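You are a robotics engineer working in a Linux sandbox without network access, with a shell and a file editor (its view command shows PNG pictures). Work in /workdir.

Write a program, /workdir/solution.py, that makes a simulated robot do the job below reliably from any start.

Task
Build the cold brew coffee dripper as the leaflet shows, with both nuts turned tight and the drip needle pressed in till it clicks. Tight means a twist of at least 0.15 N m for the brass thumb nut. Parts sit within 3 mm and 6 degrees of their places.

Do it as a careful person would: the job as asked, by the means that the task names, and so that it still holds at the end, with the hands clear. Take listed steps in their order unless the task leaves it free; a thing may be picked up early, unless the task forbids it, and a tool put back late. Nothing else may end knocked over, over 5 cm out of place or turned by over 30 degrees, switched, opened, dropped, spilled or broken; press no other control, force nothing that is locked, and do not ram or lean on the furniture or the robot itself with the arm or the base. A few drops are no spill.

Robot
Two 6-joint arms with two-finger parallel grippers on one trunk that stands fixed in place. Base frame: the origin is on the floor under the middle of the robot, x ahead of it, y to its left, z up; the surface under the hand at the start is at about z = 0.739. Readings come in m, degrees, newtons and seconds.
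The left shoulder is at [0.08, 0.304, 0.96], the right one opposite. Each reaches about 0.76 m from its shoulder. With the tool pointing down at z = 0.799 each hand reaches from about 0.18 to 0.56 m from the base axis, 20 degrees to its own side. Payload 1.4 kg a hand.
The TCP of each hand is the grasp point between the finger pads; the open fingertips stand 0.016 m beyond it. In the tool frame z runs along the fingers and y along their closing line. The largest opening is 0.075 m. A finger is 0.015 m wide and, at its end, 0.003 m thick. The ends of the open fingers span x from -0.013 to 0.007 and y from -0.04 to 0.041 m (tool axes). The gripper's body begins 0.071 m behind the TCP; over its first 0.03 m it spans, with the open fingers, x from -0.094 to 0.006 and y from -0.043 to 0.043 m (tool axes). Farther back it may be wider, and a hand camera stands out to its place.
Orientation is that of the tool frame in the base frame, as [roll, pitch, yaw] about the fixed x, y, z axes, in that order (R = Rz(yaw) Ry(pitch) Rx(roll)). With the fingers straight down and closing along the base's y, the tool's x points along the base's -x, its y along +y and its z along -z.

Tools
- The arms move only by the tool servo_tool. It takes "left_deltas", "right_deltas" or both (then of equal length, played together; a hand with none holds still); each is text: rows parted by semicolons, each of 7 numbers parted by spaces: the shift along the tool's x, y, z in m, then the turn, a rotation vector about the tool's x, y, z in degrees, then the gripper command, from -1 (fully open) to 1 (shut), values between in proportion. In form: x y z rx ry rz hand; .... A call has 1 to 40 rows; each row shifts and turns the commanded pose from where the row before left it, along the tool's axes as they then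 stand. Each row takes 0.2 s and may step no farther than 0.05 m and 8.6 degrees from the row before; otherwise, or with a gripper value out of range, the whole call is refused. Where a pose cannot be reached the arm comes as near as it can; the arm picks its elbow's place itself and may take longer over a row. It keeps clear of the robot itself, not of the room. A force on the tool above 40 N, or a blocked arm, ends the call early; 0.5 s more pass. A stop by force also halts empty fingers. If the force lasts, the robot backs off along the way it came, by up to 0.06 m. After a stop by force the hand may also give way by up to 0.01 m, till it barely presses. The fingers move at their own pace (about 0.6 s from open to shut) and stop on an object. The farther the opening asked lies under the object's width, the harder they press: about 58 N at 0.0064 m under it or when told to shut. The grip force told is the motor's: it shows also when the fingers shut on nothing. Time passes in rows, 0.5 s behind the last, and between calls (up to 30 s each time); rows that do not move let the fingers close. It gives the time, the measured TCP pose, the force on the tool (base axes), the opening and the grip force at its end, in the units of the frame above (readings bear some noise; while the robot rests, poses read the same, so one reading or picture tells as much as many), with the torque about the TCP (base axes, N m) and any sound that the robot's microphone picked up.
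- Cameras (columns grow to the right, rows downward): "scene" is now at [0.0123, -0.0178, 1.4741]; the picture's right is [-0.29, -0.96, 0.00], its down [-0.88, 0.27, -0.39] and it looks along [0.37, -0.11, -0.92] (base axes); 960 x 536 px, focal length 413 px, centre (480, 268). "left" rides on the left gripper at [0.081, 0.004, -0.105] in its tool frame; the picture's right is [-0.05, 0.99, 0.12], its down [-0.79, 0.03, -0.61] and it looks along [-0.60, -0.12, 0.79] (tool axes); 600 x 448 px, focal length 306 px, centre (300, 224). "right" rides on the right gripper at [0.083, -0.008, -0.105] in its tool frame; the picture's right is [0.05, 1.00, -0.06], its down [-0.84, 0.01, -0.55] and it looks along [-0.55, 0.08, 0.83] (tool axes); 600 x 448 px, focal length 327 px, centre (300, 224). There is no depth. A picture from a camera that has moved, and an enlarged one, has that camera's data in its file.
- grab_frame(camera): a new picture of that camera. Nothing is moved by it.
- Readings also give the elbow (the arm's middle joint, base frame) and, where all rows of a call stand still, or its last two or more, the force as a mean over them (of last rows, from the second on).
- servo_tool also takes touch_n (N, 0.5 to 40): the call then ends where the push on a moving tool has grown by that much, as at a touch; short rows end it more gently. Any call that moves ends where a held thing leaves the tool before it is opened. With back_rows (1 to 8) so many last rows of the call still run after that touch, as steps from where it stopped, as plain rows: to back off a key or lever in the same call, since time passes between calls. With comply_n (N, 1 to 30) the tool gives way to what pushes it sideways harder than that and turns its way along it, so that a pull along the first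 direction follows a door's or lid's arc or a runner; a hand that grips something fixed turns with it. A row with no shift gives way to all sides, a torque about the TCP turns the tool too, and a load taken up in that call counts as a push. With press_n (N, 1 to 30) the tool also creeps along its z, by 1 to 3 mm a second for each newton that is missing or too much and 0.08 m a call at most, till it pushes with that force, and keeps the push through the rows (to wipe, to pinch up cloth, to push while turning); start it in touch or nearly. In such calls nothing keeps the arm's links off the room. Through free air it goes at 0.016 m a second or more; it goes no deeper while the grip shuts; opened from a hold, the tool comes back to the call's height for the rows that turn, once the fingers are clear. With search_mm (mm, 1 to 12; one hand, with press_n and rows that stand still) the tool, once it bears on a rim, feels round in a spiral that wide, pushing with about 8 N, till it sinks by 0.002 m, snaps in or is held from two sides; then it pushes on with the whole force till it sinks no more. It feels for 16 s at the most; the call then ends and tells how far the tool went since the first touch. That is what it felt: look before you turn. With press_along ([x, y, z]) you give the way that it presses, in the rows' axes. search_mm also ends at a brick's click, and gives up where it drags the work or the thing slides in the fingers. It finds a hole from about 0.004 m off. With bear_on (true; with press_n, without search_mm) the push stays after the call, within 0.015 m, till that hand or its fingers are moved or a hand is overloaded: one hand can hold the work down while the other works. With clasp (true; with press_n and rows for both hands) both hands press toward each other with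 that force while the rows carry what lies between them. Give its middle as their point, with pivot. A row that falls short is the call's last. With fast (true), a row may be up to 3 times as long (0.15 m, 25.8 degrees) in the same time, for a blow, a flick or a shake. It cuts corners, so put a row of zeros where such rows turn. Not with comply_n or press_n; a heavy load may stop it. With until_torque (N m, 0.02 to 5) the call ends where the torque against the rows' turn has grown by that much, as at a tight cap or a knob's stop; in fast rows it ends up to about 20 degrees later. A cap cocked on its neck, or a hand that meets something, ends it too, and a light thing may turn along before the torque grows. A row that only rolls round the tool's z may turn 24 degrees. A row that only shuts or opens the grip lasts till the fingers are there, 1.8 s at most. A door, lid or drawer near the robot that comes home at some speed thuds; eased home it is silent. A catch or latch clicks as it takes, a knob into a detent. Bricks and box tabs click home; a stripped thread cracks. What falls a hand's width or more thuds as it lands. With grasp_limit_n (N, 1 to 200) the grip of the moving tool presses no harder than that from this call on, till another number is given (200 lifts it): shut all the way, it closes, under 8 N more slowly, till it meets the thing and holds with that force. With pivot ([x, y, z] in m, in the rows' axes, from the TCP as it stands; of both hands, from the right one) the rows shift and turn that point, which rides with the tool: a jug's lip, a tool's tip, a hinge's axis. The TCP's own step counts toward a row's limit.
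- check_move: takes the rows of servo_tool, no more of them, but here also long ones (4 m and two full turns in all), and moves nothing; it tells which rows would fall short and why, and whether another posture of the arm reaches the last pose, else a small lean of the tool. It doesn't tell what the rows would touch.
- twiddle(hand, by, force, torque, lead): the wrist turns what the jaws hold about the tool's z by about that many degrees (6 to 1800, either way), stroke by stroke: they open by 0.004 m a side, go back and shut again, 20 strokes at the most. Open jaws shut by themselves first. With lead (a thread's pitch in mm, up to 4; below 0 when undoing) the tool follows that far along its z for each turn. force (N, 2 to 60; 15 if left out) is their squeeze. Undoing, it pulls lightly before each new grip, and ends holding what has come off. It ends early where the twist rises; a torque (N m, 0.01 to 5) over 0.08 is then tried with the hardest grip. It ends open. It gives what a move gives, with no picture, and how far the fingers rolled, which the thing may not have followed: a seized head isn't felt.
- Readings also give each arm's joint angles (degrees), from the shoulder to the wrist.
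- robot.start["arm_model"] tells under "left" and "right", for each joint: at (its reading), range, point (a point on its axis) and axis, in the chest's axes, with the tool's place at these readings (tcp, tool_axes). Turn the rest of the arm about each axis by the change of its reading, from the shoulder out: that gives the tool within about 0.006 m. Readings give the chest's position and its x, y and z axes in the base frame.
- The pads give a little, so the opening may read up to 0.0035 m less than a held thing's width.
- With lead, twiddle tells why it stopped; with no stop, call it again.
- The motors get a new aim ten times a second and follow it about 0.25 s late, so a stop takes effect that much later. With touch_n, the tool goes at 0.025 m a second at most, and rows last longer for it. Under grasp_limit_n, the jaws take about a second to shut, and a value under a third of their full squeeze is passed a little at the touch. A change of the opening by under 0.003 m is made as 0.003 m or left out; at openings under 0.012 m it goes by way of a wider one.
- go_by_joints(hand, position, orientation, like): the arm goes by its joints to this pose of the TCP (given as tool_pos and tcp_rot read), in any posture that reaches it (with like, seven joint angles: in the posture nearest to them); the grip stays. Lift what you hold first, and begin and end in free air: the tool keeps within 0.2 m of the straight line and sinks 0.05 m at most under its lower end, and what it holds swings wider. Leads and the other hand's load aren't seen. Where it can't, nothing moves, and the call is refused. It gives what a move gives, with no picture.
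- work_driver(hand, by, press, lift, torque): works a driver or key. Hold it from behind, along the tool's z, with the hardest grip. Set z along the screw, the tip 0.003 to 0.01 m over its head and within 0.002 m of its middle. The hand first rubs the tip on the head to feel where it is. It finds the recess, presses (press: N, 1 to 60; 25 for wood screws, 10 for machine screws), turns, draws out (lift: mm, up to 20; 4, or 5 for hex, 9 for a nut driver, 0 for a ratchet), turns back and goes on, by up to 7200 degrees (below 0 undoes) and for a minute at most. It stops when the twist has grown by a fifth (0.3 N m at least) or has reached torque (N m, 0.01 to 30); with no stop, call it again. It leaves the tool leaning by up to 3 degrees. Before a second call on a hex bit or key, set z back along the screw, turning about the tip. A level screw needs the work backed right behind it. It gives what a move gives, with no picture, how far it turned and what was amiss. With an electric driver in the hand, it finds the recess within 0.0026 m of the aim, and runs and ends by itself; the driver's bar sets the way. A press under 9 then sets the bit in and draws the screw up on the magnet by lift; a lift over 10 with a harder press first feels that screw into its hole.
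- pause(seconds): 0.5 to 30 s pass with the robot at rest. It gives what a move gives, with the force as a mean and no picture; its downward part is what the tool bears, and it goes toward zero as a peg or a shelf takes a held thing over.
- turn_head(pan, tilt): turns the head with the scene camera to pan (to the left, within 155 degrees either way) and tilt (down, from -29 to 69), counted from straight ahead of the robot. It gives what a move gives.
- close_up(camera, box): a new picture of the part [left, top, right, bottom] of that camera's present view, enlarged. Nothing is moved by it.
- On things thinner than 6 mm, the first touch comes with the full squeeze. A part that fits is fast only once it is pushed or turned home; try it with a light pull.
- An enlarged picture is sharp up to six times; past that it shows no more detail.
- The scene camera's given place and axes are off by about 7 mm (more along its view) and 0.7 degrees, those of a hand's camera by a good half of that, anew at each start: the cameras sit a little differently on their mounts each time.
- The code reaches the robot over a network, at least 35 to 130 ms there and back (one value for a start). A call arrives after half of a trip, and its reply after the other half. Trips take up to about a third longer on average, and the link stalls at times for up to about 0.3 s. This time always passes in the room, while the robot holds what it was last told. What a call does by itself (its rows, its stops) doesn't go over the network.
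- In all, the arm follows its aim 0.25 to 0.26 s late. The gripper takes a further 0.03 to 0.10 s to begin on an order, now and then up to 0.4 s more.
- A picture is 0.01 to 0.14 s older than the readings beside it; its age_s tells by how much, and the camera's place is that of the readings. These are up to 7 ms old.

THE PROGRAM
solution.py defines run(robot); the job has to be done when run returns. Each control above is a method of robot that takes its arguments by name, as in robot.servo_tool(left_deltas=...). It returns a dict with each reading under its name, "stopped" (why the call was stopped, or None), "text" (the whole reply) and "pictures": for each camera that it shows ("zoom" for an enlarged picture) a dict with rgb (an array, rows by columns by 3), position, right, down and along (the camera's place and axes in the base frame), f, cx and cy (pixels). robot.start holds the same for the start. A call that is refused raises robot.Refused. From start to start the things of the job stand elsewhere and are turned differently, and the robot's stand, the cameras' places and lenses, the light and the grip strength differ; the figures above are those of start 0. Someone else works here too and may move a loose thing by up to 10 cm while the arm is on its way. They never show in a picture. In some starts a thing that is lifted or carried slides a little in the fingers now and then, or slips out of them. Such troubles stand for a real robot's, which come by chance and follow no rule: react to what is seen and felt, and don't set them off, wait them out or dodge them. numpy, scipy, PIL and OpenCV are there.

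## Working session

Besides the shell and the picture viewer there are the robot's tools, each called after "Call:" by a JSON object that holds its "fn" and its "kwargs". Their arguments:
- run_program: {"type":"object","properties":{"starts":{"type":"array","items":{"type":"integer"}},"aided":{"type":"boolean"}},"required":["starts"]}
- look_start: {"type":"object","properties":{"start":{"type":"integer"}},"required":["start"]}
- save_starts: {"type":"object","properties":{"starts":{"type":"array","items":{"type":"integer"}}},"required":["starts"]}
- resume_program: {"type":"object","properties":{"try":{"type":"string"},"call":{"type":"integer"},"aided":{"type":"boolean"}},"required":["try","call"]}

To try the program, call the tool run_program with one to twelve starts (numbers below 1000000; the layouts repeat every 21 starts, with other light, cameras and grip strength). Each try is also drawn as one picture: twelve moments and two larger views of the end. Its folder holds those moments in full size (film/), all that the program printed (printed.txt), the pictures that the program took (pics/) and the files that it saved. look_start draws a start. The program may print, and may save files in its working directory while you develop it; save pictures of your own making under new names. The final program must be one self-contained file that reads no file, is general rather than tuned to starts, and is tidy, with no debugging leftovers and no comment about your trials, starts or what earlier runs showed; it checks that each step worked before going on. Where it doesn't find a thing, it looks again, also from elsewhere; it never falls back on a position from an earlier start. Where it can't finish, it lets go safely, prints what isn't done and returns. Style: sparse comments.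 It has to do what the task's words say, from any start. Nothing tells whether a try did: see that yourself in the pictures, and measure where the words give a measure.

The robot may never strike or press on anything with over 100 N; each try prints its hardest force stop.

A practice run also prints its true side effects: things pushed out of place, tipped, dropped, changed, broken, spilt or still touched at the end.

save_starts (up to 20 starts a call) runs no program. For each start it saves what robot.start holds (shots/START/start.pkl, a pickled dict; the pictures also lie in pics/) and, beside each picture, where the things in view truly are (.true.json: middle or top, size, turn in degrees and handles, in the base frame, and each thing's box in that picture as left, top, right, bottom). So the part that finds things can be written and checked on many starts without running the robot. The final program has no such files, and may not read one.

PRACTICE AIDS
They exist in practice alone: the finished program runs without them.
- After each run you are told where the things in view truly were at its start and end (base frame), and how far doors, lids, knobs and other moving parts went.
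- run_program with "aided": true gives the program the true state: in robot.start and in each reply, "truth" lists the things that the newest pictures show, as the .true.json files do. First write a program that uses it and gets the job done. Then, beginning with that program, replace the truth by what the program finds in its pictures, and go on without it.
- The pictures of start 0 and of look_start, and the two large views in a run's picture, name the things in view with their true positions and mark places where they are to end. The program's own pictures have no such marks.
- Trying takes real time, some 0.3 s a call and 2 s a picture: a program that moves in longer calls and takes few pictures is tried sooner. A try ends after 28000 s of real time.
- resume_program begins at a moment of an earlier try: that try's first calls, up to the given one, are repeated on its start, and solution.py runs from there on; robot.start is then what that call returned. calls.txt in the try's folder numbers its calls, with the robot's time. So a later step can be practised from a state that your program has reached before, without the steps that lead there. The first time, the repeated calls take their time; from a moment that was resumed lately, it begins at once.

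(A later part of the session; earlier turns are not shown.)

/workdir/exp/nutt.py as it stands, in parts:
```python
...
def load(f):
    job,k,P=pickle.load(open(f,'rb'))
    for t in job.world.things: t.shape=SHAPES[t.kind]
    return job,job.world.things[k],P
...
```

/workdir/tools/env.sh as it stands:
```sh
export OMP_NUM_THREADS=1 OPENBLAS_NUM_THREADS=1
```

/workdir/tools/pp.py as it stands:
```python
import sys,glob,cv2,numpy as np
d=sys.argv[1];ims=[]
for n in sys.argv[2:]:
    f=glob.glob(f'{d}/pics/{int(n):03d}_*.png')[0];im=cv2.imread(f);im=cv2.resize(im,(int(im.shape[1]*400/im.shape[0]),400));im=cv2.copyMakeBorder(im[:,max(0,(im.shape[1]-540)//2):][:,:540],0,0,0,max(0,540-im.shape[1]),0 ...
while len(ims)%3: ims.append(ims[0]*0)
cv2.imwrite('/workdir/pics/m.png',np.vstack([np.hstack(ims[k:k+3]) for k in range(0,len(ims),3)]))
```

View /workdir/pics/m.png

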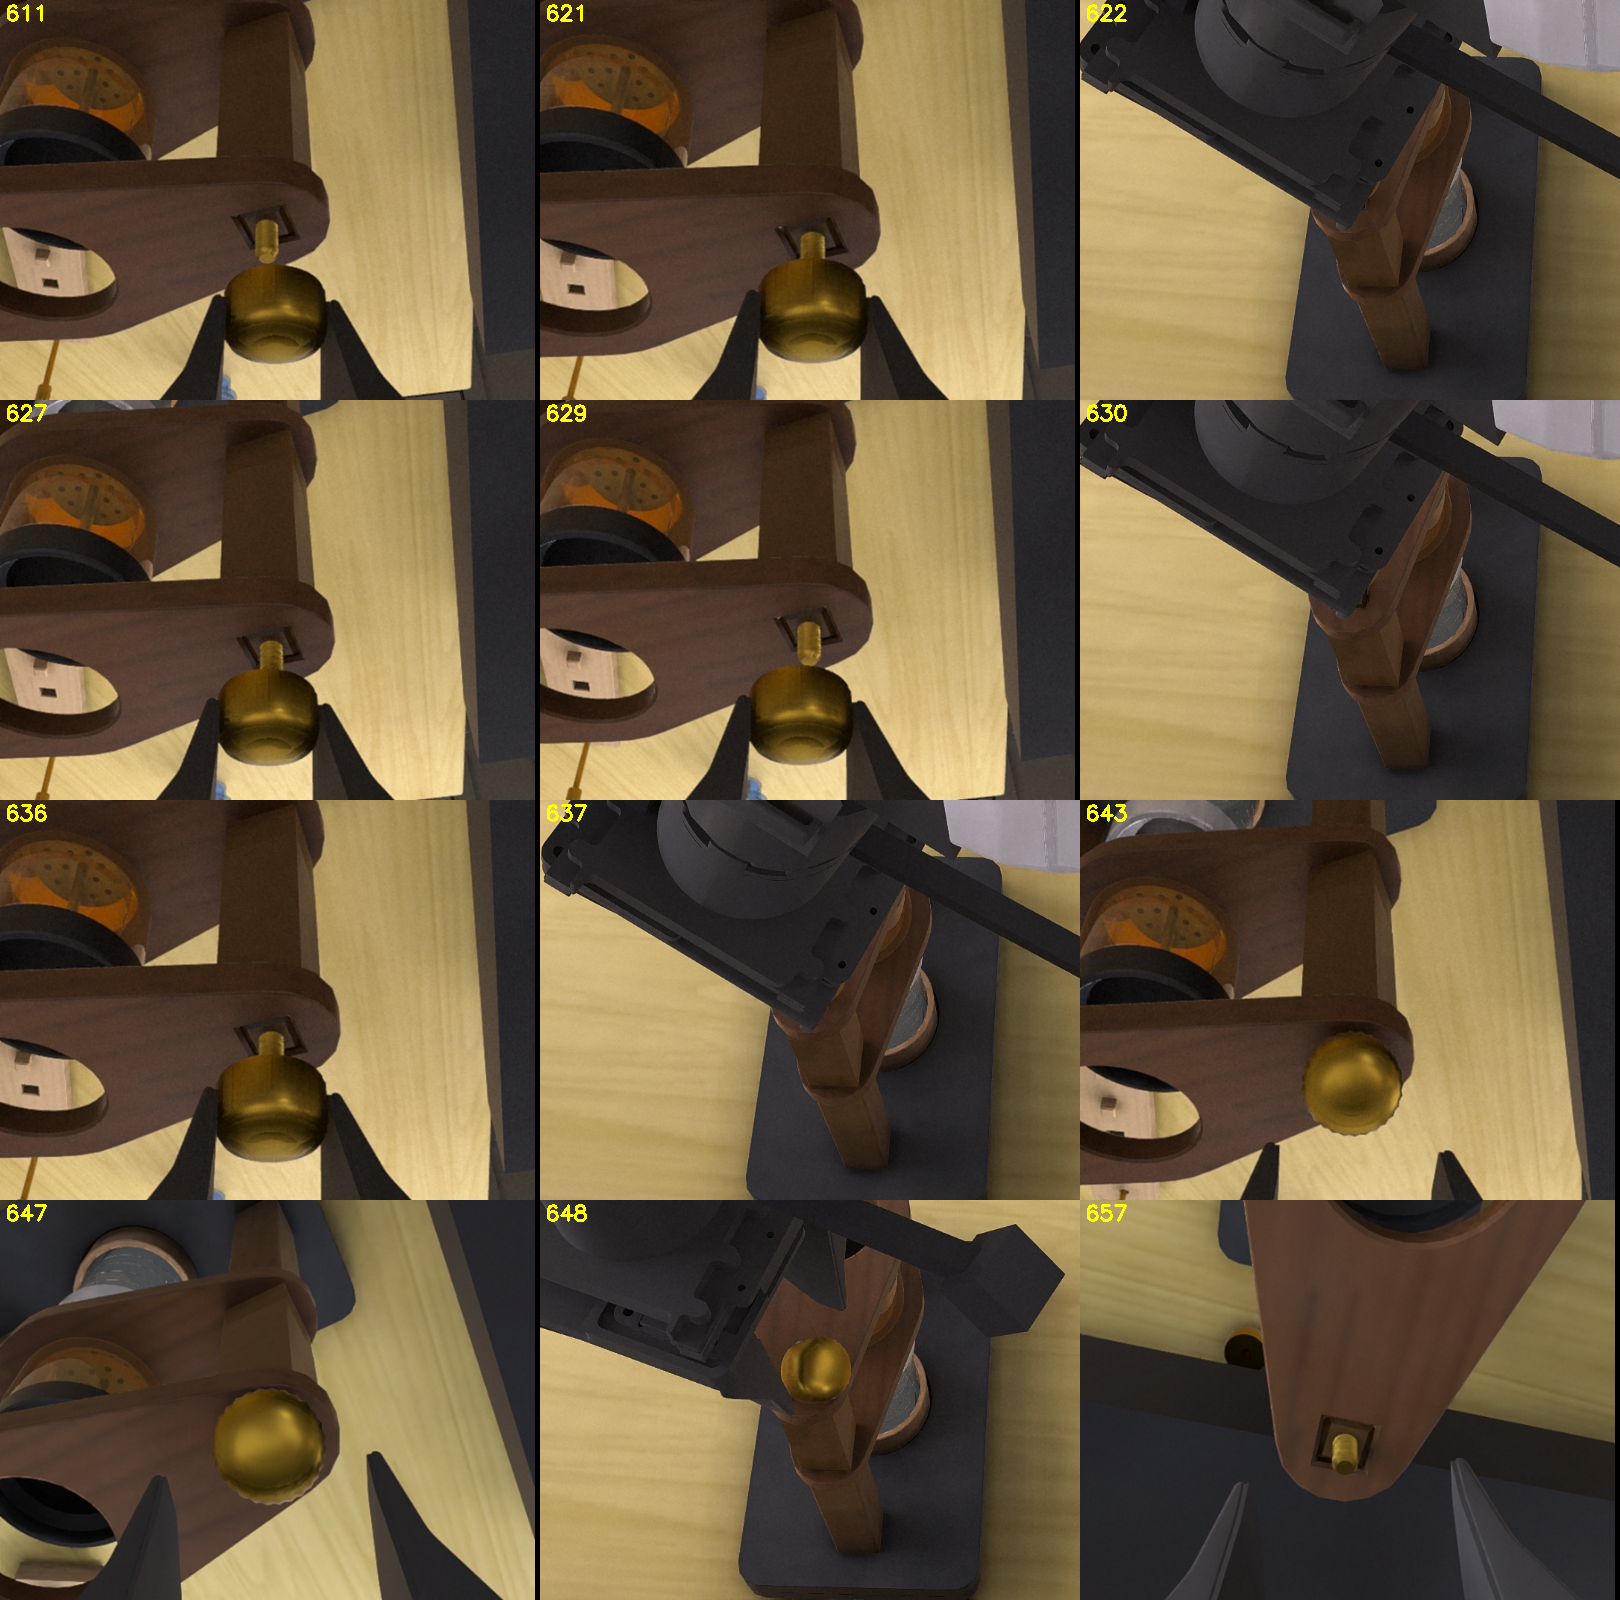

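```bash
cd /workdir && ls runs/056_start543/pics | grep png | tr '\n' ' ' | sed 's/.png//g;s/_zoom/z/g' | cut -c1-1300; echo; awk '$2>=330 && $2<=560' runs/056_start543/calls.txt | awk '{printf "%s:%s:%s ", $1,$2,substr($4,1,2)} END{print ""}'
```

```text
000_left 000_right 000_scene 006_scene 007z 008z 009z 010z 011z 012z 015_left 017_left 020_left 022_left 026_right 029_right 031_right 034_right 038z 039z 048z 049z 052z 053z 056z 057z 064z 065z 068z 069z 077z 078z 081z 082z 085z 086z 095z 096z 099z 106z 107z 110z 111z 113z 114z 117z 118z 120z 121z 127z 128z 130z 131z 138_left 139z 141z 143z 146z 147z 149z 150z 152z 153z 160_left 161z 163z 164z 171z 172z 175z 176z 179z 180z 182z 183z 185z 186z 193z 194z 196z 197z 205z 206z 210z 211z 213z 214z 221z 222z 225z 226z 234z 235z 238z 239z 241z 242z 251z 252z 255z 256z 258z 259z 268z 269z 272z 273z 275z 276z 285z 286z 289z 290z 292z 293z 295z 296z 305z 306z 309z 310z 312z 313z 315z 316z 325z 326z 329z 330z 332z 333z 342z 343z 345z 346z 353z 354z 358z 359z 361z 362z 364z 365z 367z 368z 377z 378z 380z 387z 388z 392z 393z 395z 396z 398z 399z 404z 405z 407z 414z 415z 417z 418z 421z 422z 424z 425z 427z 428z 434z 435z 438z 439z 445z 446z 448z 449z 452z 453z 455z 456z 458z 459z 461z 462z 469z 470z 472z 473z 480z 481z 484z 485z 488z 489z 496z 497z 499z 506z 507z 511z 512z 514z 515z 520z 521z 523z 524z 578z 579z 584z 585z 625z 626z 629z 630z 633z 634z 638z 639z 644_scene 645z 646z 647z 648z 649z 650z 651z 653z 659z 660z 663z 664z 666z 667z 672z 673z 675z 676z 712z 713z 744z 745z 748z 749z 752z 75

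249:331.1:se 250:332.3:se 251:334.1:se 252:334.1:cl 253:334.2:cl 254:335.6:se 255:337.6:se 256:337.7:cl 257:337.8:cl 258:340.1:se 259:340.2:cl 260:340.3:cl 261:342.7:se 262:342.7:cl 263:342.8:cl 264:344.8:se 265:346.4:se 266:347.9:se 267:349.5:se 268:350.9:se 269:352.1:se 270:353.9:se 271:354.0:cl 272:354.1:cl 273:355.5:se 274:357.5:se 275:357.5:cl 276:357.6:cl 277:360.0:se 278:360.1:cl 279:360.1:cl 280:362.5:se 281:362.6:cl 282:362.7:cl 283:364.6:se 284:366.2:se 285:367.9:se 286:369.5:se 287:370.8:se 288:372.0:se 289:373.8:se 290:373.9:cl 291:373.9:cl 292:375.3:se 293:377.3:se 294:377.4:cl 295:377.5:cl 296:379.8:se 297:379.9:cl 298:380.0:cl 299:382.0:se 300:383.7:se 301:385.3:se 302:386.9:se 303:388.2:se 304:389.8:se 305:391.4:se 306:391.5:cl 307:391.6:cl 308:396.4:se 309:396.5:cl 310:396.5:cl 311:397.6:se 312:400.0:se 313:402.0:se 314:403.0:se 315:404.4:se 316:408.4:se 317:408.5:cl 318:408.6:cl 319:411.4:se 320:413.8:se 321:413.9:cl 322:414.0:cl 323:417.6:se 324:417.7:cl 325:417.8:cl 326:420.6:se 327:420.7:cl 328:420.8:cl 329:423.2:se 330:423.2:cl 331:423.3:cl 332:425.7:se 333:427.3:se 334:428.8:se 335:430.4:se 336:432.0:se 337:433.6:se 338:435.1:se 339:435.2:cl 340:435.3:cl 341:441.8:se 342:441.9:cl 343:442.9:se 344:445.3:se 345:447.3:se 346:448.8:se 347:450.1:se 348:455.3:se 349:455.4:cl 350:455.4:cl 351:457.8:se 352:459.7:se 353:459.8:cl 354:459.9:cl 355:462.3:se 356:462.4:cl 357:462.5:cl 358:464.9:se 359:465.0:cl 360:465.0:cl 361:467.0:se 362:468.2:se 363:469.8:se 364:471.2:se 365:471.2:cl 366:471.3:cl 367:475.6:se 368:475.6:cl 369:476.7:se 370:479.7:se 371:481.7:se 372:482.6:se 373:484.4:se 374:484.5:cl 375:484.6:cl 376:489.2:se 377:489.3:cl 378:489.4:cl 379:490.9:se 380:492.9:se 381:493.0:cl 382:493.0:cl 383:495.4:se 384:495.5:cl 385:495.6:cl 386:497.9:se 387:497.9:cl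 388:498.0:cl 389:499.9:se 390:501.5:se 391:502.7:se 392:504.2:se 393:506.4:se 394:506.5:cl 395:506.6:cl 396:509.9:se 397:509.9:cl 398:510.0:cl 399:511.1:se 400:514.1:se 401:516.1:se 402:517.0:se 403:518.8:se 404:518.9:cl 405:519.0:cl 406:523.2:se 407:523.3:cl 408:523.4:cl 409:524.9:se 410:526.9:se 411:526.9:cl 412:527.0:cl 413:529.5:se 414:529.6:cl 415:529.7:cl 416:532.3:se 417:532.3:cl 418:532.4:cl 419:535.2:se 420:535.3:cl 421:535.4:cl 422:537.5:se 423:539.1:se 424:540.5:se 425:542.0:se 426:544.2:se 427:544.5:cl 428:544.5:cl 429:548.8:se 430:548.9:cl 431:549.0:cl 432:550.1:se 433:552.5:se 434:554.5:se 435:555.4:se 436:556.8:se 
```

```bash
cd /workdir && python tools/pp.py runs/056_start543 380 387 398 399 404 405 427 428 461 462 496 497
```

```text
(no output)
```

View /workdir/pics/m.png

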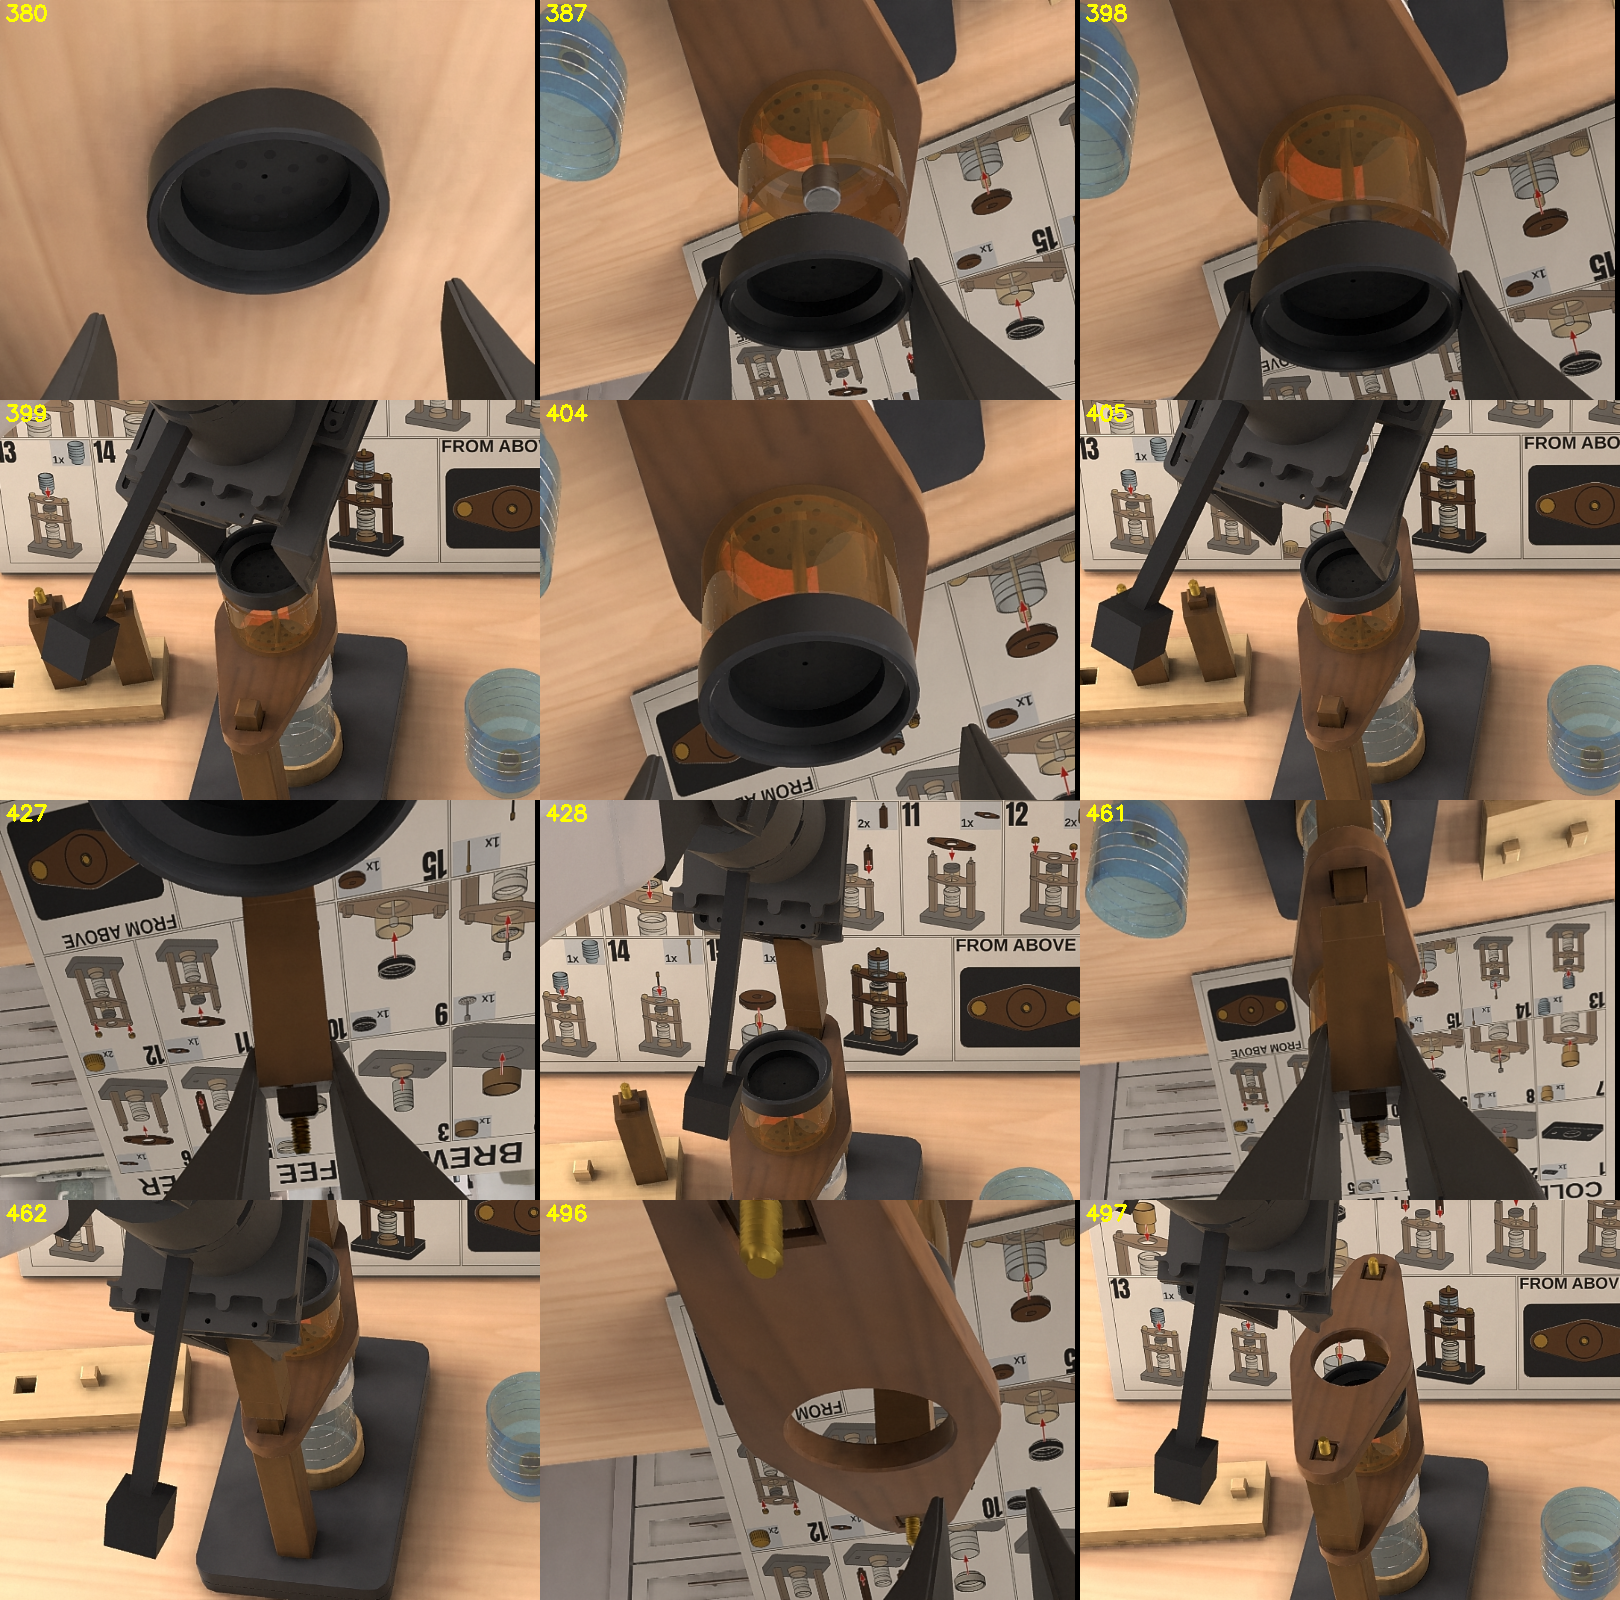

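```bash
cd /workdir && python tools/pp.py runs/056_start543 405 415 418 422 425 428 434 435 470
```

```text
(no output)
```

View /workdir/pics/m.png

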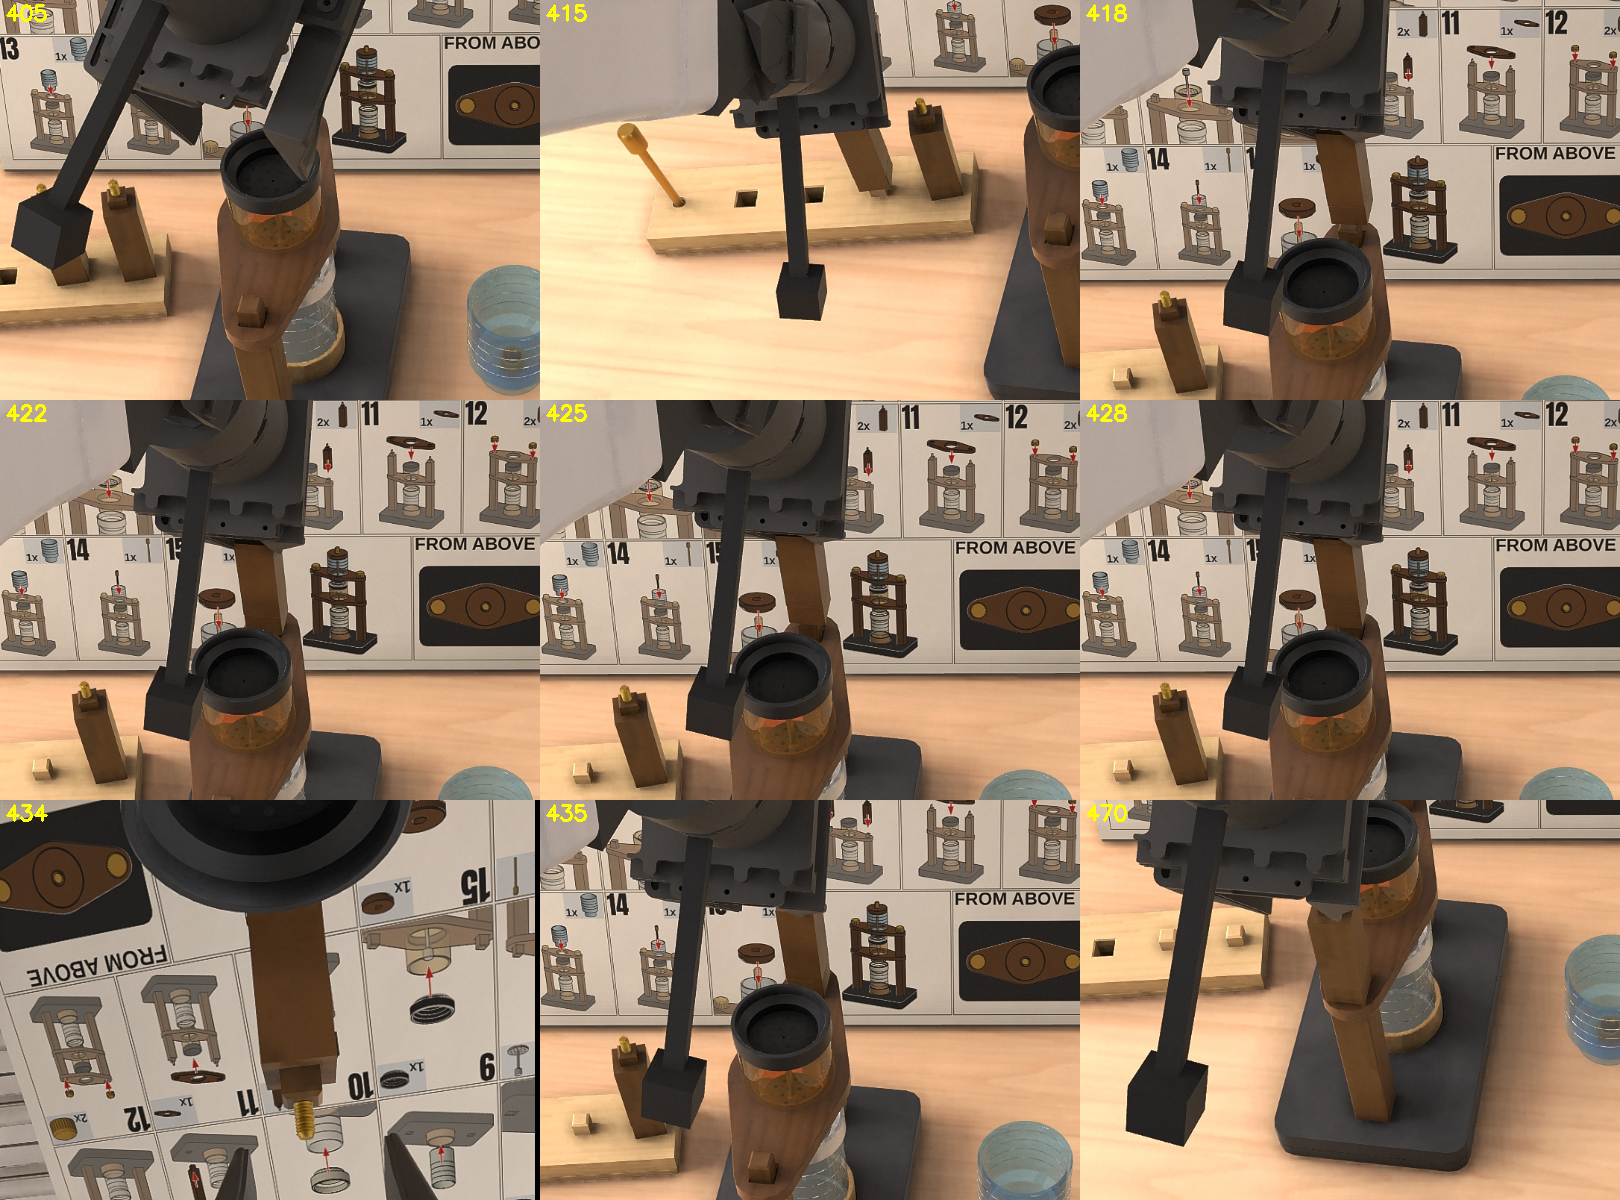

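```bash
cd /workdir && cat src/g_plan.py
```

```text
from f_find import *


# ---------------------------------------------------------------- planning

# Width of each part where it is held, and the heights over its foot that suit the fingertips, in mm.
GRIPS = {'cup': (60, (15, 23)), 'beaker': (52, (55, 72)), 'funnel': (56, (10, 15)), 'long': (22, (100, 120)),
         'shelf': (13.5, (2.5,)), 'amber': (54, (36, 52)), 'filter': (12, (39, 43)), 'dish': (56, (9, 12)),
         'short': (22, (42, 58)), 'nut': (24.4, (4, 6)), 'flask': (60, (42, 62)), 'needle': (12.6, (82,)),
         'lid': (60, (9, 11))}
SHELF_WALL, RIM = 29.25, 3.5 * MM
HOLLOW = ('cup', 'beaker', 'funnel', 'amber', 'dish', 'flask')
# The leaflet's steps, in mm: the part, its place along the base, the height of its foot over the base's foot, how far
# over that it first passes another part, where the snug fit begins, and the earlier steps whose parts take it.
Step = namedtuple('Step', 'kind x z entry snug on')
STEPS = [Step(*row) for row in (
    ('cup', 0, 12, 14, 14, ()), ('beaker', 0, 16, 28, 28, (0,)), ('funnel', 0, 93, 8, 8, (1,)),
    ('long', -SPAN, 13, 13, 13, ()), ('long', SPAN, 13, 13, 13, ()), ('shelf', 0, 145, 23, 23, (3, 4)),
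    ('amber', 0, 127, 28, 28, (5,)), ('filter', 0, 131, 59, 30, (6,)), ('dish', 0, 184, 6, 6, (6,)),
    ('short', -SPAN, 155, 13, 13, (3,)), ('short', SPAN, 155, 13, 13, (4,)), ('shelf', 0, 225, 20, 20, (9, 10)),
    ('nut', -SPAN, 241, 5, 5, (9,)), ('nut', SPAN, 241, 5, 5, (10,)), ('flask', 0, 213, 22, 22, (11,)),
    ('needle', 0, 217, 73, 12, (14,)), ('lid', 0, 284, 31, 31, (14,)))]
NUT_TRAVEL, PITCH = 6, 1
TIGHT, HARDEST_PUSH, STRETCHED = 0.27, 30, 48 * DEG


def grip_across(lean):
    """The tool's pose when it has an upright body between its fingertips at the origin."""
    deeper = np.sign(lean) * np.interp(abs(lean) / DEG, (30, 55, 70, 80), (0, 4.5, 4.5, 3)) * MM
    return frame((deeper, 0, 0), tool_axes(0, lean)) @ frame((np.interp(lean % np.pi, (0, 40 * DEG), (2.5 * MM, -2 * MM)), 0, -0.016))


def styles(kind, size):
    """Ways to hold a part, as tool poses in its frame, and what each costs."""
    found = []
    for lean in np.array([0, 8, 16, 24, 31, 37, 43, 48, 52, 55, 58, 61, 65, 70, 80, 90, 105, -75, -90]) * DEG:
        tips = grip_across(lean)
        for k, height in enumerate(GRIPS[kind][1]):
            cost = ((lean - 10 * DEG) / (45 * DEG)) ** 2 + 0.3 * k
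            if kind == 'shelf':
                found += [(frame(R=rz(a * DEG)) @ shifted(tips, np.array([0, side * SHELF_WALL, height]) * MM * size),
                           cost + abs(a) / 40) for side in (-1, 1) for a in (-14, 0, 14) if 0 <= lean < 60 * DEG]
            else:
                found.append((raised(tips, height * MM * size), cost))
    return [np.array(column) for column in zip(*found)]


def odd_holds(kind, size):
    """For each stretch of a toppled part, its width and the holds there that do for shifting it."""
    profile = SHAPES[kind].pieces[0].outer.profile * size
    leans = [(lean - back) * DEG for lean in (32, 40, 50, 62, 75, 90, 105, 120, 145) for back in (0, 180)]
    for (radius, low), (_, high) in zip(profile, profile[1:]):
        if high - low > 2.5 * MM:
            heights = np.linspace(low, high, 3 + 2 * int((high - low) / 0.02))[1::2]
            yield 2 * radius, np.array([raised(grip_across(lean), height) for lean in leans for height in heights])


def rim_pinches(kind, size):
    """Tool poses in a hollow part's frame that have its rim between the fingers, most of them aslant."""
    shape = SHAPES[kind]
    return np.array([frame((0, side * (shape.radius * size - 1.5 * MM), shape.height * size - 8 * MM),
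                           rx(-side * slant * DEG) @ tool_axes(0, lean * DEG)) @ frame(-PADS)
                     for side, lean, slant in product((-1, 1), (-20, 0, 20, 40), (0, 14, 24, 32, 38, 44, 50, 56))])


def squared(hold):
    """The hold that comes of a slanted pinch once the part has tipped flat against the pads."""
    middle, closing = apply(hold, PADS), hold[:3, 1]
    return swung(hold, rot(unit(np.cross(UP, closing)) * np.arcsin(closing[2])), middle)


class Room:
    """What an arm can run into."""

    def __init__(self, world, arm, but=(), alone=False):
        self.world, self.arm = world, arm
        self.items = [(t.shape, t.pose(), world.size_of(t.kind)) for t in world.known(but) if not t.held]
        self.items.append((TRUNK, np.eye(4), 1.0))
        for other in () if alone else set(world.arms.values()) - {arm}:
            balls = other.balls()[FINGER_BALLS - 12:] + (0, 0, 0, 0.02)
            self.items.append((Shape(Balls(np.vstack([balls, (*other.pose()[:3, 3], 0.06)]))), np.eye(4), 1.0))

    def only(self, thing, T):
        room = copy(self)
        room.items = [(thing.shape, T, self.world.size_of(thing.kind))]
        return room

    def gaps(self, balls, far=0.04):
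        """Distance from each ball to the nearest thing."""
        flat = balls.reshape(-1, 4)
        P, r = flat[:, :3], flat[:, 3]
        nearest = np.full(len(P), far)
        low, high = P.min(0, initial=9) - 0.05 - far, P.max(0, initial=-9) + 0.05 + far
        for shape, T, size in self.items:
            middle, half = apply(T, shape.middle * size), np.abs(T[:3, :3]) @ (shape.high - shape.middle) * size
            if np.all(middle + half > low) and np.all(middle - half < high):
                k = np.flatnonzero(P[:, 2] - r - nearest < middle[2] + half[2])
                k = k[np.max(np.abs(P[k] - middle) - half, 1) < r[k] + nearest[k]]
                if len(k):
                    nearest[k] = np.minimum(nearest[k], shape.distance(apply(inv(T), P[k]) / size) * size - r[k])
        return nearest.reshape(balls.shape[:-1])

    def clearance(self, q, gap, load=np.zeros((0, 4))):
        """The least room round the arm in each posture; the fingers may come nearer the table than the rest."""
        balls = self.arm.balls(q, gap, load)
        over_table = balls[..., 2] - balls[..., 3] - self.world.table
        over_table[..., :FINGER_BALLS] *= 6
        room = np.minimum(self.gaps(balls), over_table)
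        room[..., FINGER_BALLS:] -= 3 * MM
        room[..., -LINK_BALLS:] -= 5 * MM
        return np.minimum(room.min(-1), 3 * self.arm.self_gap(q))

    def passable(self, path, gap, load, margin, ends):
        """Whether the joint path keeps the margin, which shrinks toward ends that lie closer to things."""
        q = self.arm.subdivide(path, 0.012, 4 * DEG)
        at = self.arm.tool(q)[:, :3, 3]
        for end, clearance in ends:
            way = np.linalg.norm(at - self.arm.tool(end)[:3, 3], axis=1) + 0.05 * np.abs(q - end).max(1)
            margin = np.minimum(margin, clearance - 1.5 * MM + 0.15 * way)
        return bool(np.all(self.clearance(q, gap, load) > margin))

    def route(self, start, goal, gap, load):
        """Postures that lead from start to goal, or None."""
        arm, rng = self.arm, self.world.rng
        ends = [(q, float(self.clearance(q, gap, load))) for q in (start, goal)]
        for margin, count in ((0.025, 60), (0.015, 150), (0.007, 300)):
            def free(*path):
                return self.passable(path, gap, load, margin, ends)

            if free(start, goal):
                return [start, goal]
            share = np.clip(rng.uniform(-0.4, 1.4, (6 * count, 1)), 0, 1)
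            T = arm.tool(start + share * (goal - start))
            out = unit((T[:, :3, 3] - shoulder(arm.name)) * (1, 1, 0))
            bold = rng.uniform(0.1, 1, (len(T), 1))
            shift = UP * rng.uniform(0, 0.25, (len(T), 1)) - out * rng.uniform(0, 0.15, (len(T), 1)) + rng.normal(0, 0.04, (len(T), 3))
            via = arm.posture(shifted(T, bold * shift))
            via[:, 3] = np.minimum(via[:, 3], JOINT_HIGH[3] - 9 * DEG)
            via = via[arm.leeway(via) > 2 * DEG]
            via = via[self.clearance(via, gap, load) > margin][:count]
            via = sorted(via, key=lambda q: arm.way(start, q) + arm.way(q, goal))
            firsts, lasts = [], []
            for q in via:
                first, last = free(start, q), free(q, goal)
                if first and last:
                    return [start, q, goal]
                firsts, lasts = firsts + [q] * first, lasts + [q] * last
                for a, b in [(q, b) for b in lasts[-4:] if first] + [(a, q) for a in firsts[-4:] if last]:
                    if free(a, b):
                        return [start, a, b, goal]
        return None


# The tool's pose at the part, the part's pose, the open hand's pose clear of it, the width that is held, the opening,
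# the lift that frees the part, and whether this is where the part belongs.
Grasp = namedtuple('Grasp', 'arm tool part clear width opening rise home')


class Grasps:
    """For each way to hold a thing, the best side from which an arm takes or leaves it at one pose."""

    def __init__(self, room, thing, T, rise, home=False, holds=None, width=None):
        arm, size, kind = room.arm, room.world.size_of(thing.kind), thing.kind
        holds, cost = styles(kind, size) if holds is None else (holds, np.zeros(len(holds)))
        width = width or GRIPS[kind][0] * MM * size
        opening = min(OPEN, width + (0.008 if home else 0.016) + 0.014 * np.abs(holds[:, 2, 1]).max())
        if kind in SYMMETRY:
            sides = np.arange(0, 6.2, SYMMETRY[kind])
        elif 25 * DEG < tilt_of(T) < 155 * DEG:
            sides = np.arctan2(T[2, 1], T[2, 0]) + np.arange(0, 6.2, 15 * DEG)
        else:
            sides = bearing(arm.name, T[:3, 3]) - yaw_of(T) + np.arange(0, 6.2, 15 * DEG)
        parts = T @ frame(R=rz(sides))
        tools = parts @ holds[:, None]
        total = cost[:, None] + 12 * tools[..., 2, 1] ** 2
        total[np.abs(tools[..., 2, 1] - holds[:, None, 2, 1]) > 0.55] = np.inf
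        itself = room.only(thing, T)

        def toll(poses, gap, live, loaded=False):
            """What it costs to be there, for the worst of the poses."""
            tolls = np.where(live, 0.0, np.inf)
            for pose in poses:
                q = arm.posture(pose)
                leeway = arm.leeway(q)
                tolls[leeway < 2 * DEG] = np.inf
                k = np.isfinite(tolls)
                clear = room.clearance(q[k], gap)
                if not loaded:
                    clear = np.minimum(clear, 6 * itself.gaps(arm.balls(q[k], gap), 0.006).min(-1, initial=1))
                tight = np.where(clear > 1 * MM, 4 * np.exp(-np.abs(clear) / 0.005), np.inf) + 3 * np.exp(-leeway[k] / (5 * DEG))
                tolls[k] = np.maximum(tolls[k], tight + (q[k, 4] / 1.1) ** 2 + (q[k, 5] / 2.5) ** 2)
            return tolls

        total += toll([tools], opening, np.isfinite(total))
        if kind == 'needle' and home:
            q = arm.posture(tools)
            lead = HARDEST_PUSH * arm.wind_up(q, T[:3, 3])
            total += np.abs(lead).max(-1) / (10 * DEG) + np.maximum(0, 1 - arm.leeway(q + lead) / (2 * DEG))
        total += 0.5 * toll([raised(tools, rise), raised(tools, rise / 2)], width, np.isfinite(total), True)
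        tips = tools[..., :3, 3] + 0.016 * tools[..., :3, 2]
        over = (apply(T, thing.shape.corners * size)[:, 2].max() - tips[..., 2:]) + max(0.022, 0.6 * rise * (kind == 'filter'))
        back = -tools[..., :3, 2]
        beside = (thing.shape.radius * size + 0.03) / (np.linalg.norm(back[..., :2], axis=-1, keepdims=True) + 1e-6)
        ways = np.array([back * np.minimum(over / np.maximum(back[..., 2:], 0.1), beside), UP * over])
        tolls = np.array([toll([shifted(tools, way * t) for t in (1, 0.6, 0.3)], opening, np.isfinite(total)) for way in ways])
        total += 0.5 * tolls.min(0)
        self.pose, self.cost = T, total.min(1)
        clear = shifted(tools, np.where((tolls[0] <= tolls[1])[..., None], *ways))
        self.best = [Grasp(arm, tools[k, s], parts[s], clear[k, s], width, opening, rise, home)
                     for k, s in enumerate(total.argmin(1))]
```

```bash
cd /workdir && . tools/env.sh && for n in 417 421 424 427 434 418 422; do cat runs/056_start543/pics/${n}_zoom.json; echo; done; python - <<'E'
import cv2,numpy as np
d='runs/056_start543/pics/'
a=[cv2.imread(d+'%d_zoom.png'%n) for n in (417,421,427)]
b=[cv2.imread(d+'%d_zoom.png'%n) for n in (418,422,428)]
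print([x.shape for x in a+b])
b=[cv2.resize(x[280:504,290:590],(600,448),interpolation=cv2.INTER_CUBIC) for x in b]
im=np.vstack([np.hstack(a),np.hstack(b)])
cv2.imwrite('pics/m.png',(255*(im/255.)**.65).astype(np.uint8))
E
grep -n "camera_balls" -B8 -A8 src/e_world.py | head -80
```

```text
{"position": [0.4584, 0.1067, 1.0017], "right": [0.1533, 0.9863, 0.0607], "down": [0.1698, -0.0869, 0.9816], "along": [0.9735, -0.1402, -0.1809], "f": 518.3, "cx": 305.8, "cy": 373.7, "age_s": 0.068}
{"position": [0.4574, 0.107, 0.9933], "right": [0.1599, 0.9835, 0.0851], "down": [0.1845, -0.1145, 0.9761], "along": [0.9697, -0.1403, -0.1998], "f": 516.6, "cx": 305.8, "cy": 372.5, "age_s": 0.093}
{"position": [0.4605, 0.1073, 0.9936], "right": [0.1535, 0.9851, 0.077], "down": [0.1524, -0.1006, 0.9832], "along": [0.9763, -0.1392, -0.1656], "f": 518.9, "cx": 294.7, "cy": 374.2, "age_s": 0.096}
{"position": [0.4619, 0.1091, 0.99], "right": [0.1613, 0.9834, 0.0829], "down": [0.1624, -0.1092, 0.9807], "along": [0.9734, -0.1446, -0.1773], "f": 518.0, "cx": 305.7, "cy": 373.5, "age_s": 0.099}
{"position": [0.4249, 0.1179, 1.0195], "right": [0.1512, 0.9848, 0.0849], "down": [0.1653, -0.1098, 0.9801], "along": [0.9746, -0.1341, -0.1794], "f": 722.5, "cx": 323.0, "cy": 520.9, "age_s": 0.089}
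{"position": [0.0296, 0.0, 1.4876], "right": [0.0006, -1.0, 0.0], "down": [-0.8291, -0.0005, -0.5592], "along": [0.5592, 0.0003, -0.8291], "f": 1902.1, "cx": 677.0, "cy": 640.0, "age_s": 0.086}
{"position": [0.0295, 0.0, 1.4876], "right": [0.0006, -1.0, 0.0], "down": [-0.829, -0.0005, -0.5592], "along": [0.5592, 0.0003, -0.829], "f": 1902.1, "cx": 676.5, "cy": 627.5, "age_s": 0.077}
[(448, 600, 3), (448, 600, 3), (448, 600, 3), (536, 960, 3), (536, 960, 3), (536, 960, 3)]
132-    def leeway(self, q):
133-        return np.minimum(leeway(self.angles_to_read(q, 1)), leeway(q, 2 * DEG))
134-
135-    def self_gap(self, q):
136-        """How much nearer the robot, which goes by its readings, lets the hand come to the trunk and the upper arm."""
137-        T, points, _ = chain(self.name, self.angles_to_read(q, 1))
138-        lift, elbow = points[..., 1, :], points[..., 2, :]
139-        limb = np.concatenate([np.linspace(lift - 0.06 * UP, lift, 3), np.linspace(lift, elbow, 12)])
140:        balls = moved_balls(T, np.vstack([hand_balls(round(OPEN / MM)), self.camera_balls]))
141-        gaps, near = np.ones(balls.shape[:-1]), balls[..., 0] < 0.23
142-        gaps[near] = TRUNK.distance(balls[near][:, :3]) - balls[near][:, 3]
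143-        return np.minimum(gaps.min(-1), np.linalg.norm(limb - balls[..., -1, :3], axis=-1).min(0) - 0.052) - self.berth
144-
145-    def way(self, a, b):
146-        return norm((a - b) * (0.4, 0.35, 0.3, 0.15, 0.15, 0.1))
147-
148-    def subdivide(self, path, step, turn):
--
152-            T = forward(self.name, np.linspace(a, b, 9))
153-            strides = np.max([gap_between(A, B) for A, B in zip(T, T[1:])], 0) / (step, turn)
154-            postures.append(np.linspace(a, b, 2 + int(8 * strides.max()))[1:])
155-        return np.vstack(postures)
156-
157-    def balls(self, q=None, gap=None, load=np.zeros((0, 4))):
158-        T, points, axes = chain(self.name, self.angles() if q is None else q)
159-        gap = self.gap if gap is None else gap
160:        carried = np.vstack([hand_balls(round(gap / MM)), self.camera_balls, load])
161-        return np.concatenate([moved_balls(T, carried), link_balls(points, axes)], -2)
162-
163-    @cached_property
164:    def camera_balls(self):
165:        return camera_balls(self.mount)
166-
167-    def blockers(self, own_camera):
168-        T = self.pose()
169-        shapes = [(FINGERS[side], T @ frame((0, side * self.gap / 2, 0))) for side in FINGERS] + [(CARRIAGE, T)]
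170-        if not own_camera:
171-            shapes.append((Shape(Balls(self.balls()[len(hand_balls(0)) - 5:] + (0, 0, 0, 0.004))), np.eye(4)))
172-        return shapes
173-
```

View /workdir/pics/m.png

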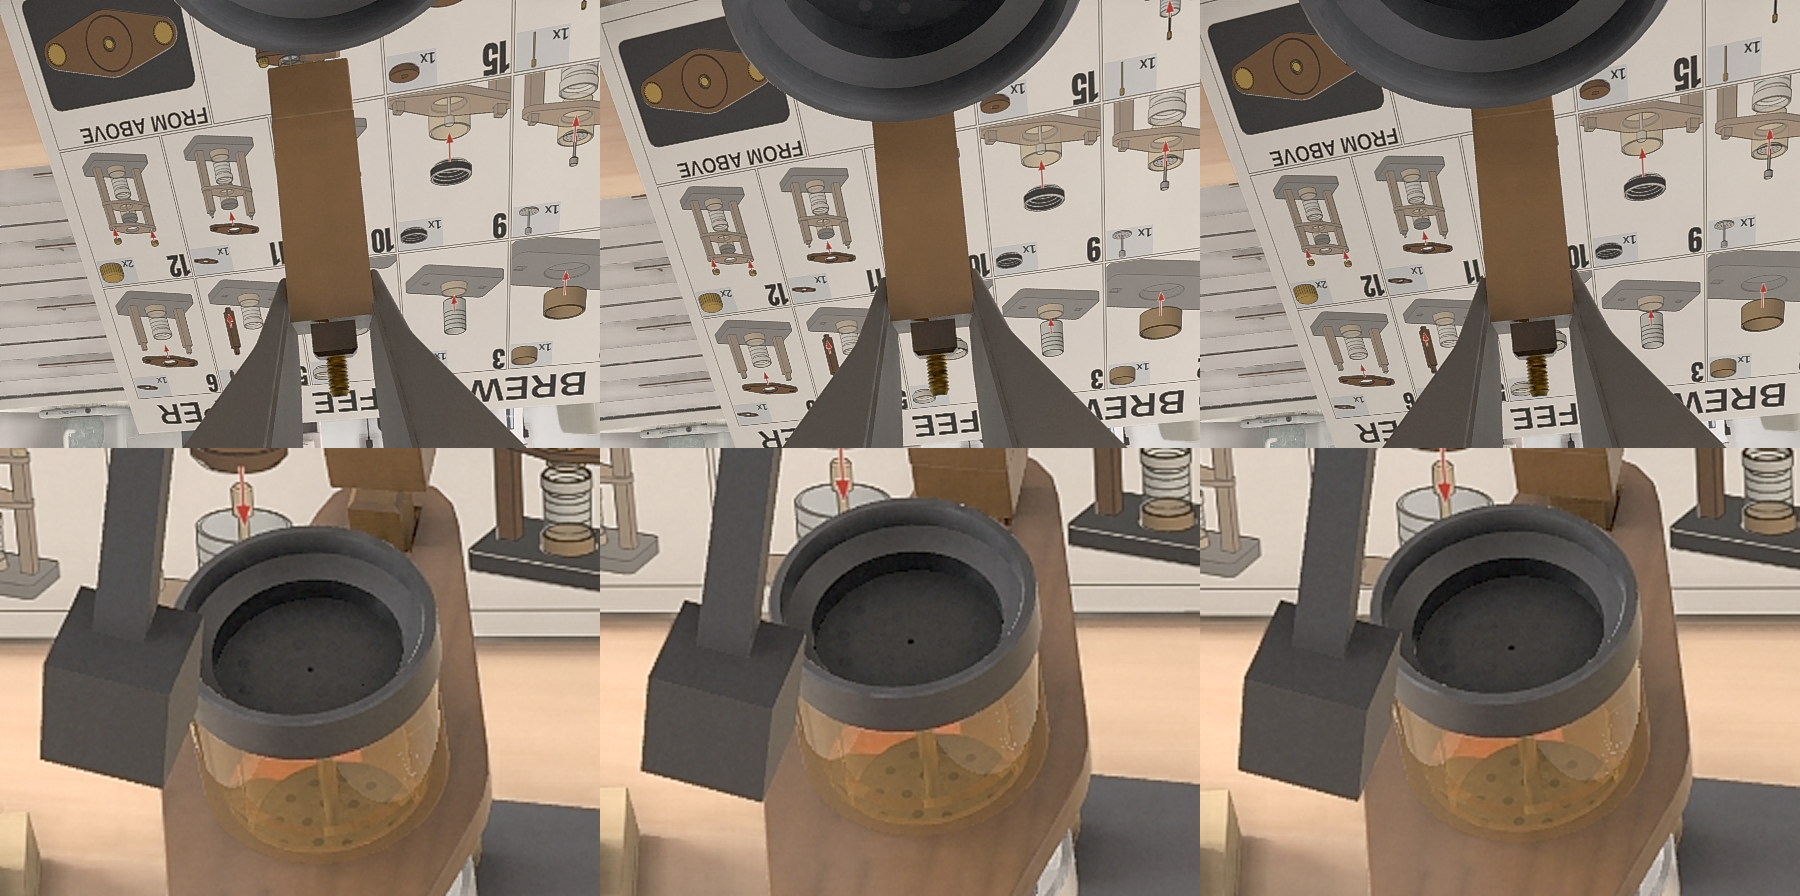

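```bash
cd /workdir && . tools/env.sh && cat > tools/track.py <<'E'
"""track.py run x y z half first last [step]: the same spot in all scene pictures"""
import sys,glob,json,cv2,numpy as np
d=sys.argv[1];p=np.array(sys.argv[2:5],float);half=float(sys.argv[5]);a,b=int(sys.argv[6]),int(sys.argv[7]);ims=[];S=220
for f in sorted(glob.glob(d+'/pics/*_zoom.json')):
    n=int(f.split('/')[-1].split('_')[0]);j=json.load(open(f))
    if not a<=n<=b or j['position'][2]<1.4: continue
    v=np.array([j['right'],j['down'],j['along']])@(p-j['position']);u=v[:2]/v[2]*j['f']+(j['cx'],j['cy']);r=half/v[2]*j['f']
    if not(0<u[0]<960 and 0<u[1]<536): continue
    k=S/2/r;im=cv2.warpAffine(cv2.imread(f[:-4]+'png'),np.array([[k,0,S/2-k*u[0]],[0,k,S/2-k*u[1]]]),(S,S),flags=cv2.INTER_CUBIC)
    im=(255*(im/255.)**.7).astype(np.uint8);cv2.putText(im,str(n),(3,16),0,.55,(0,255,255),2);ims.append(im)
ims=ims[::int(sys.argv[8]) if len(sys.argv)>8 else 1];print(len(ims))
while len(ims)%7: ims.append(ims[0]*0)
cv2.imwrite('/workdir/pics/m.png',np.vstack([np.hstack(ims[k:k+7]) for k in range(0,len(ims),7)]))
E
python tools/track.py runs/056_start543 0.533 0.1 0.925 0.05 404 882 2
```

```text
31
```

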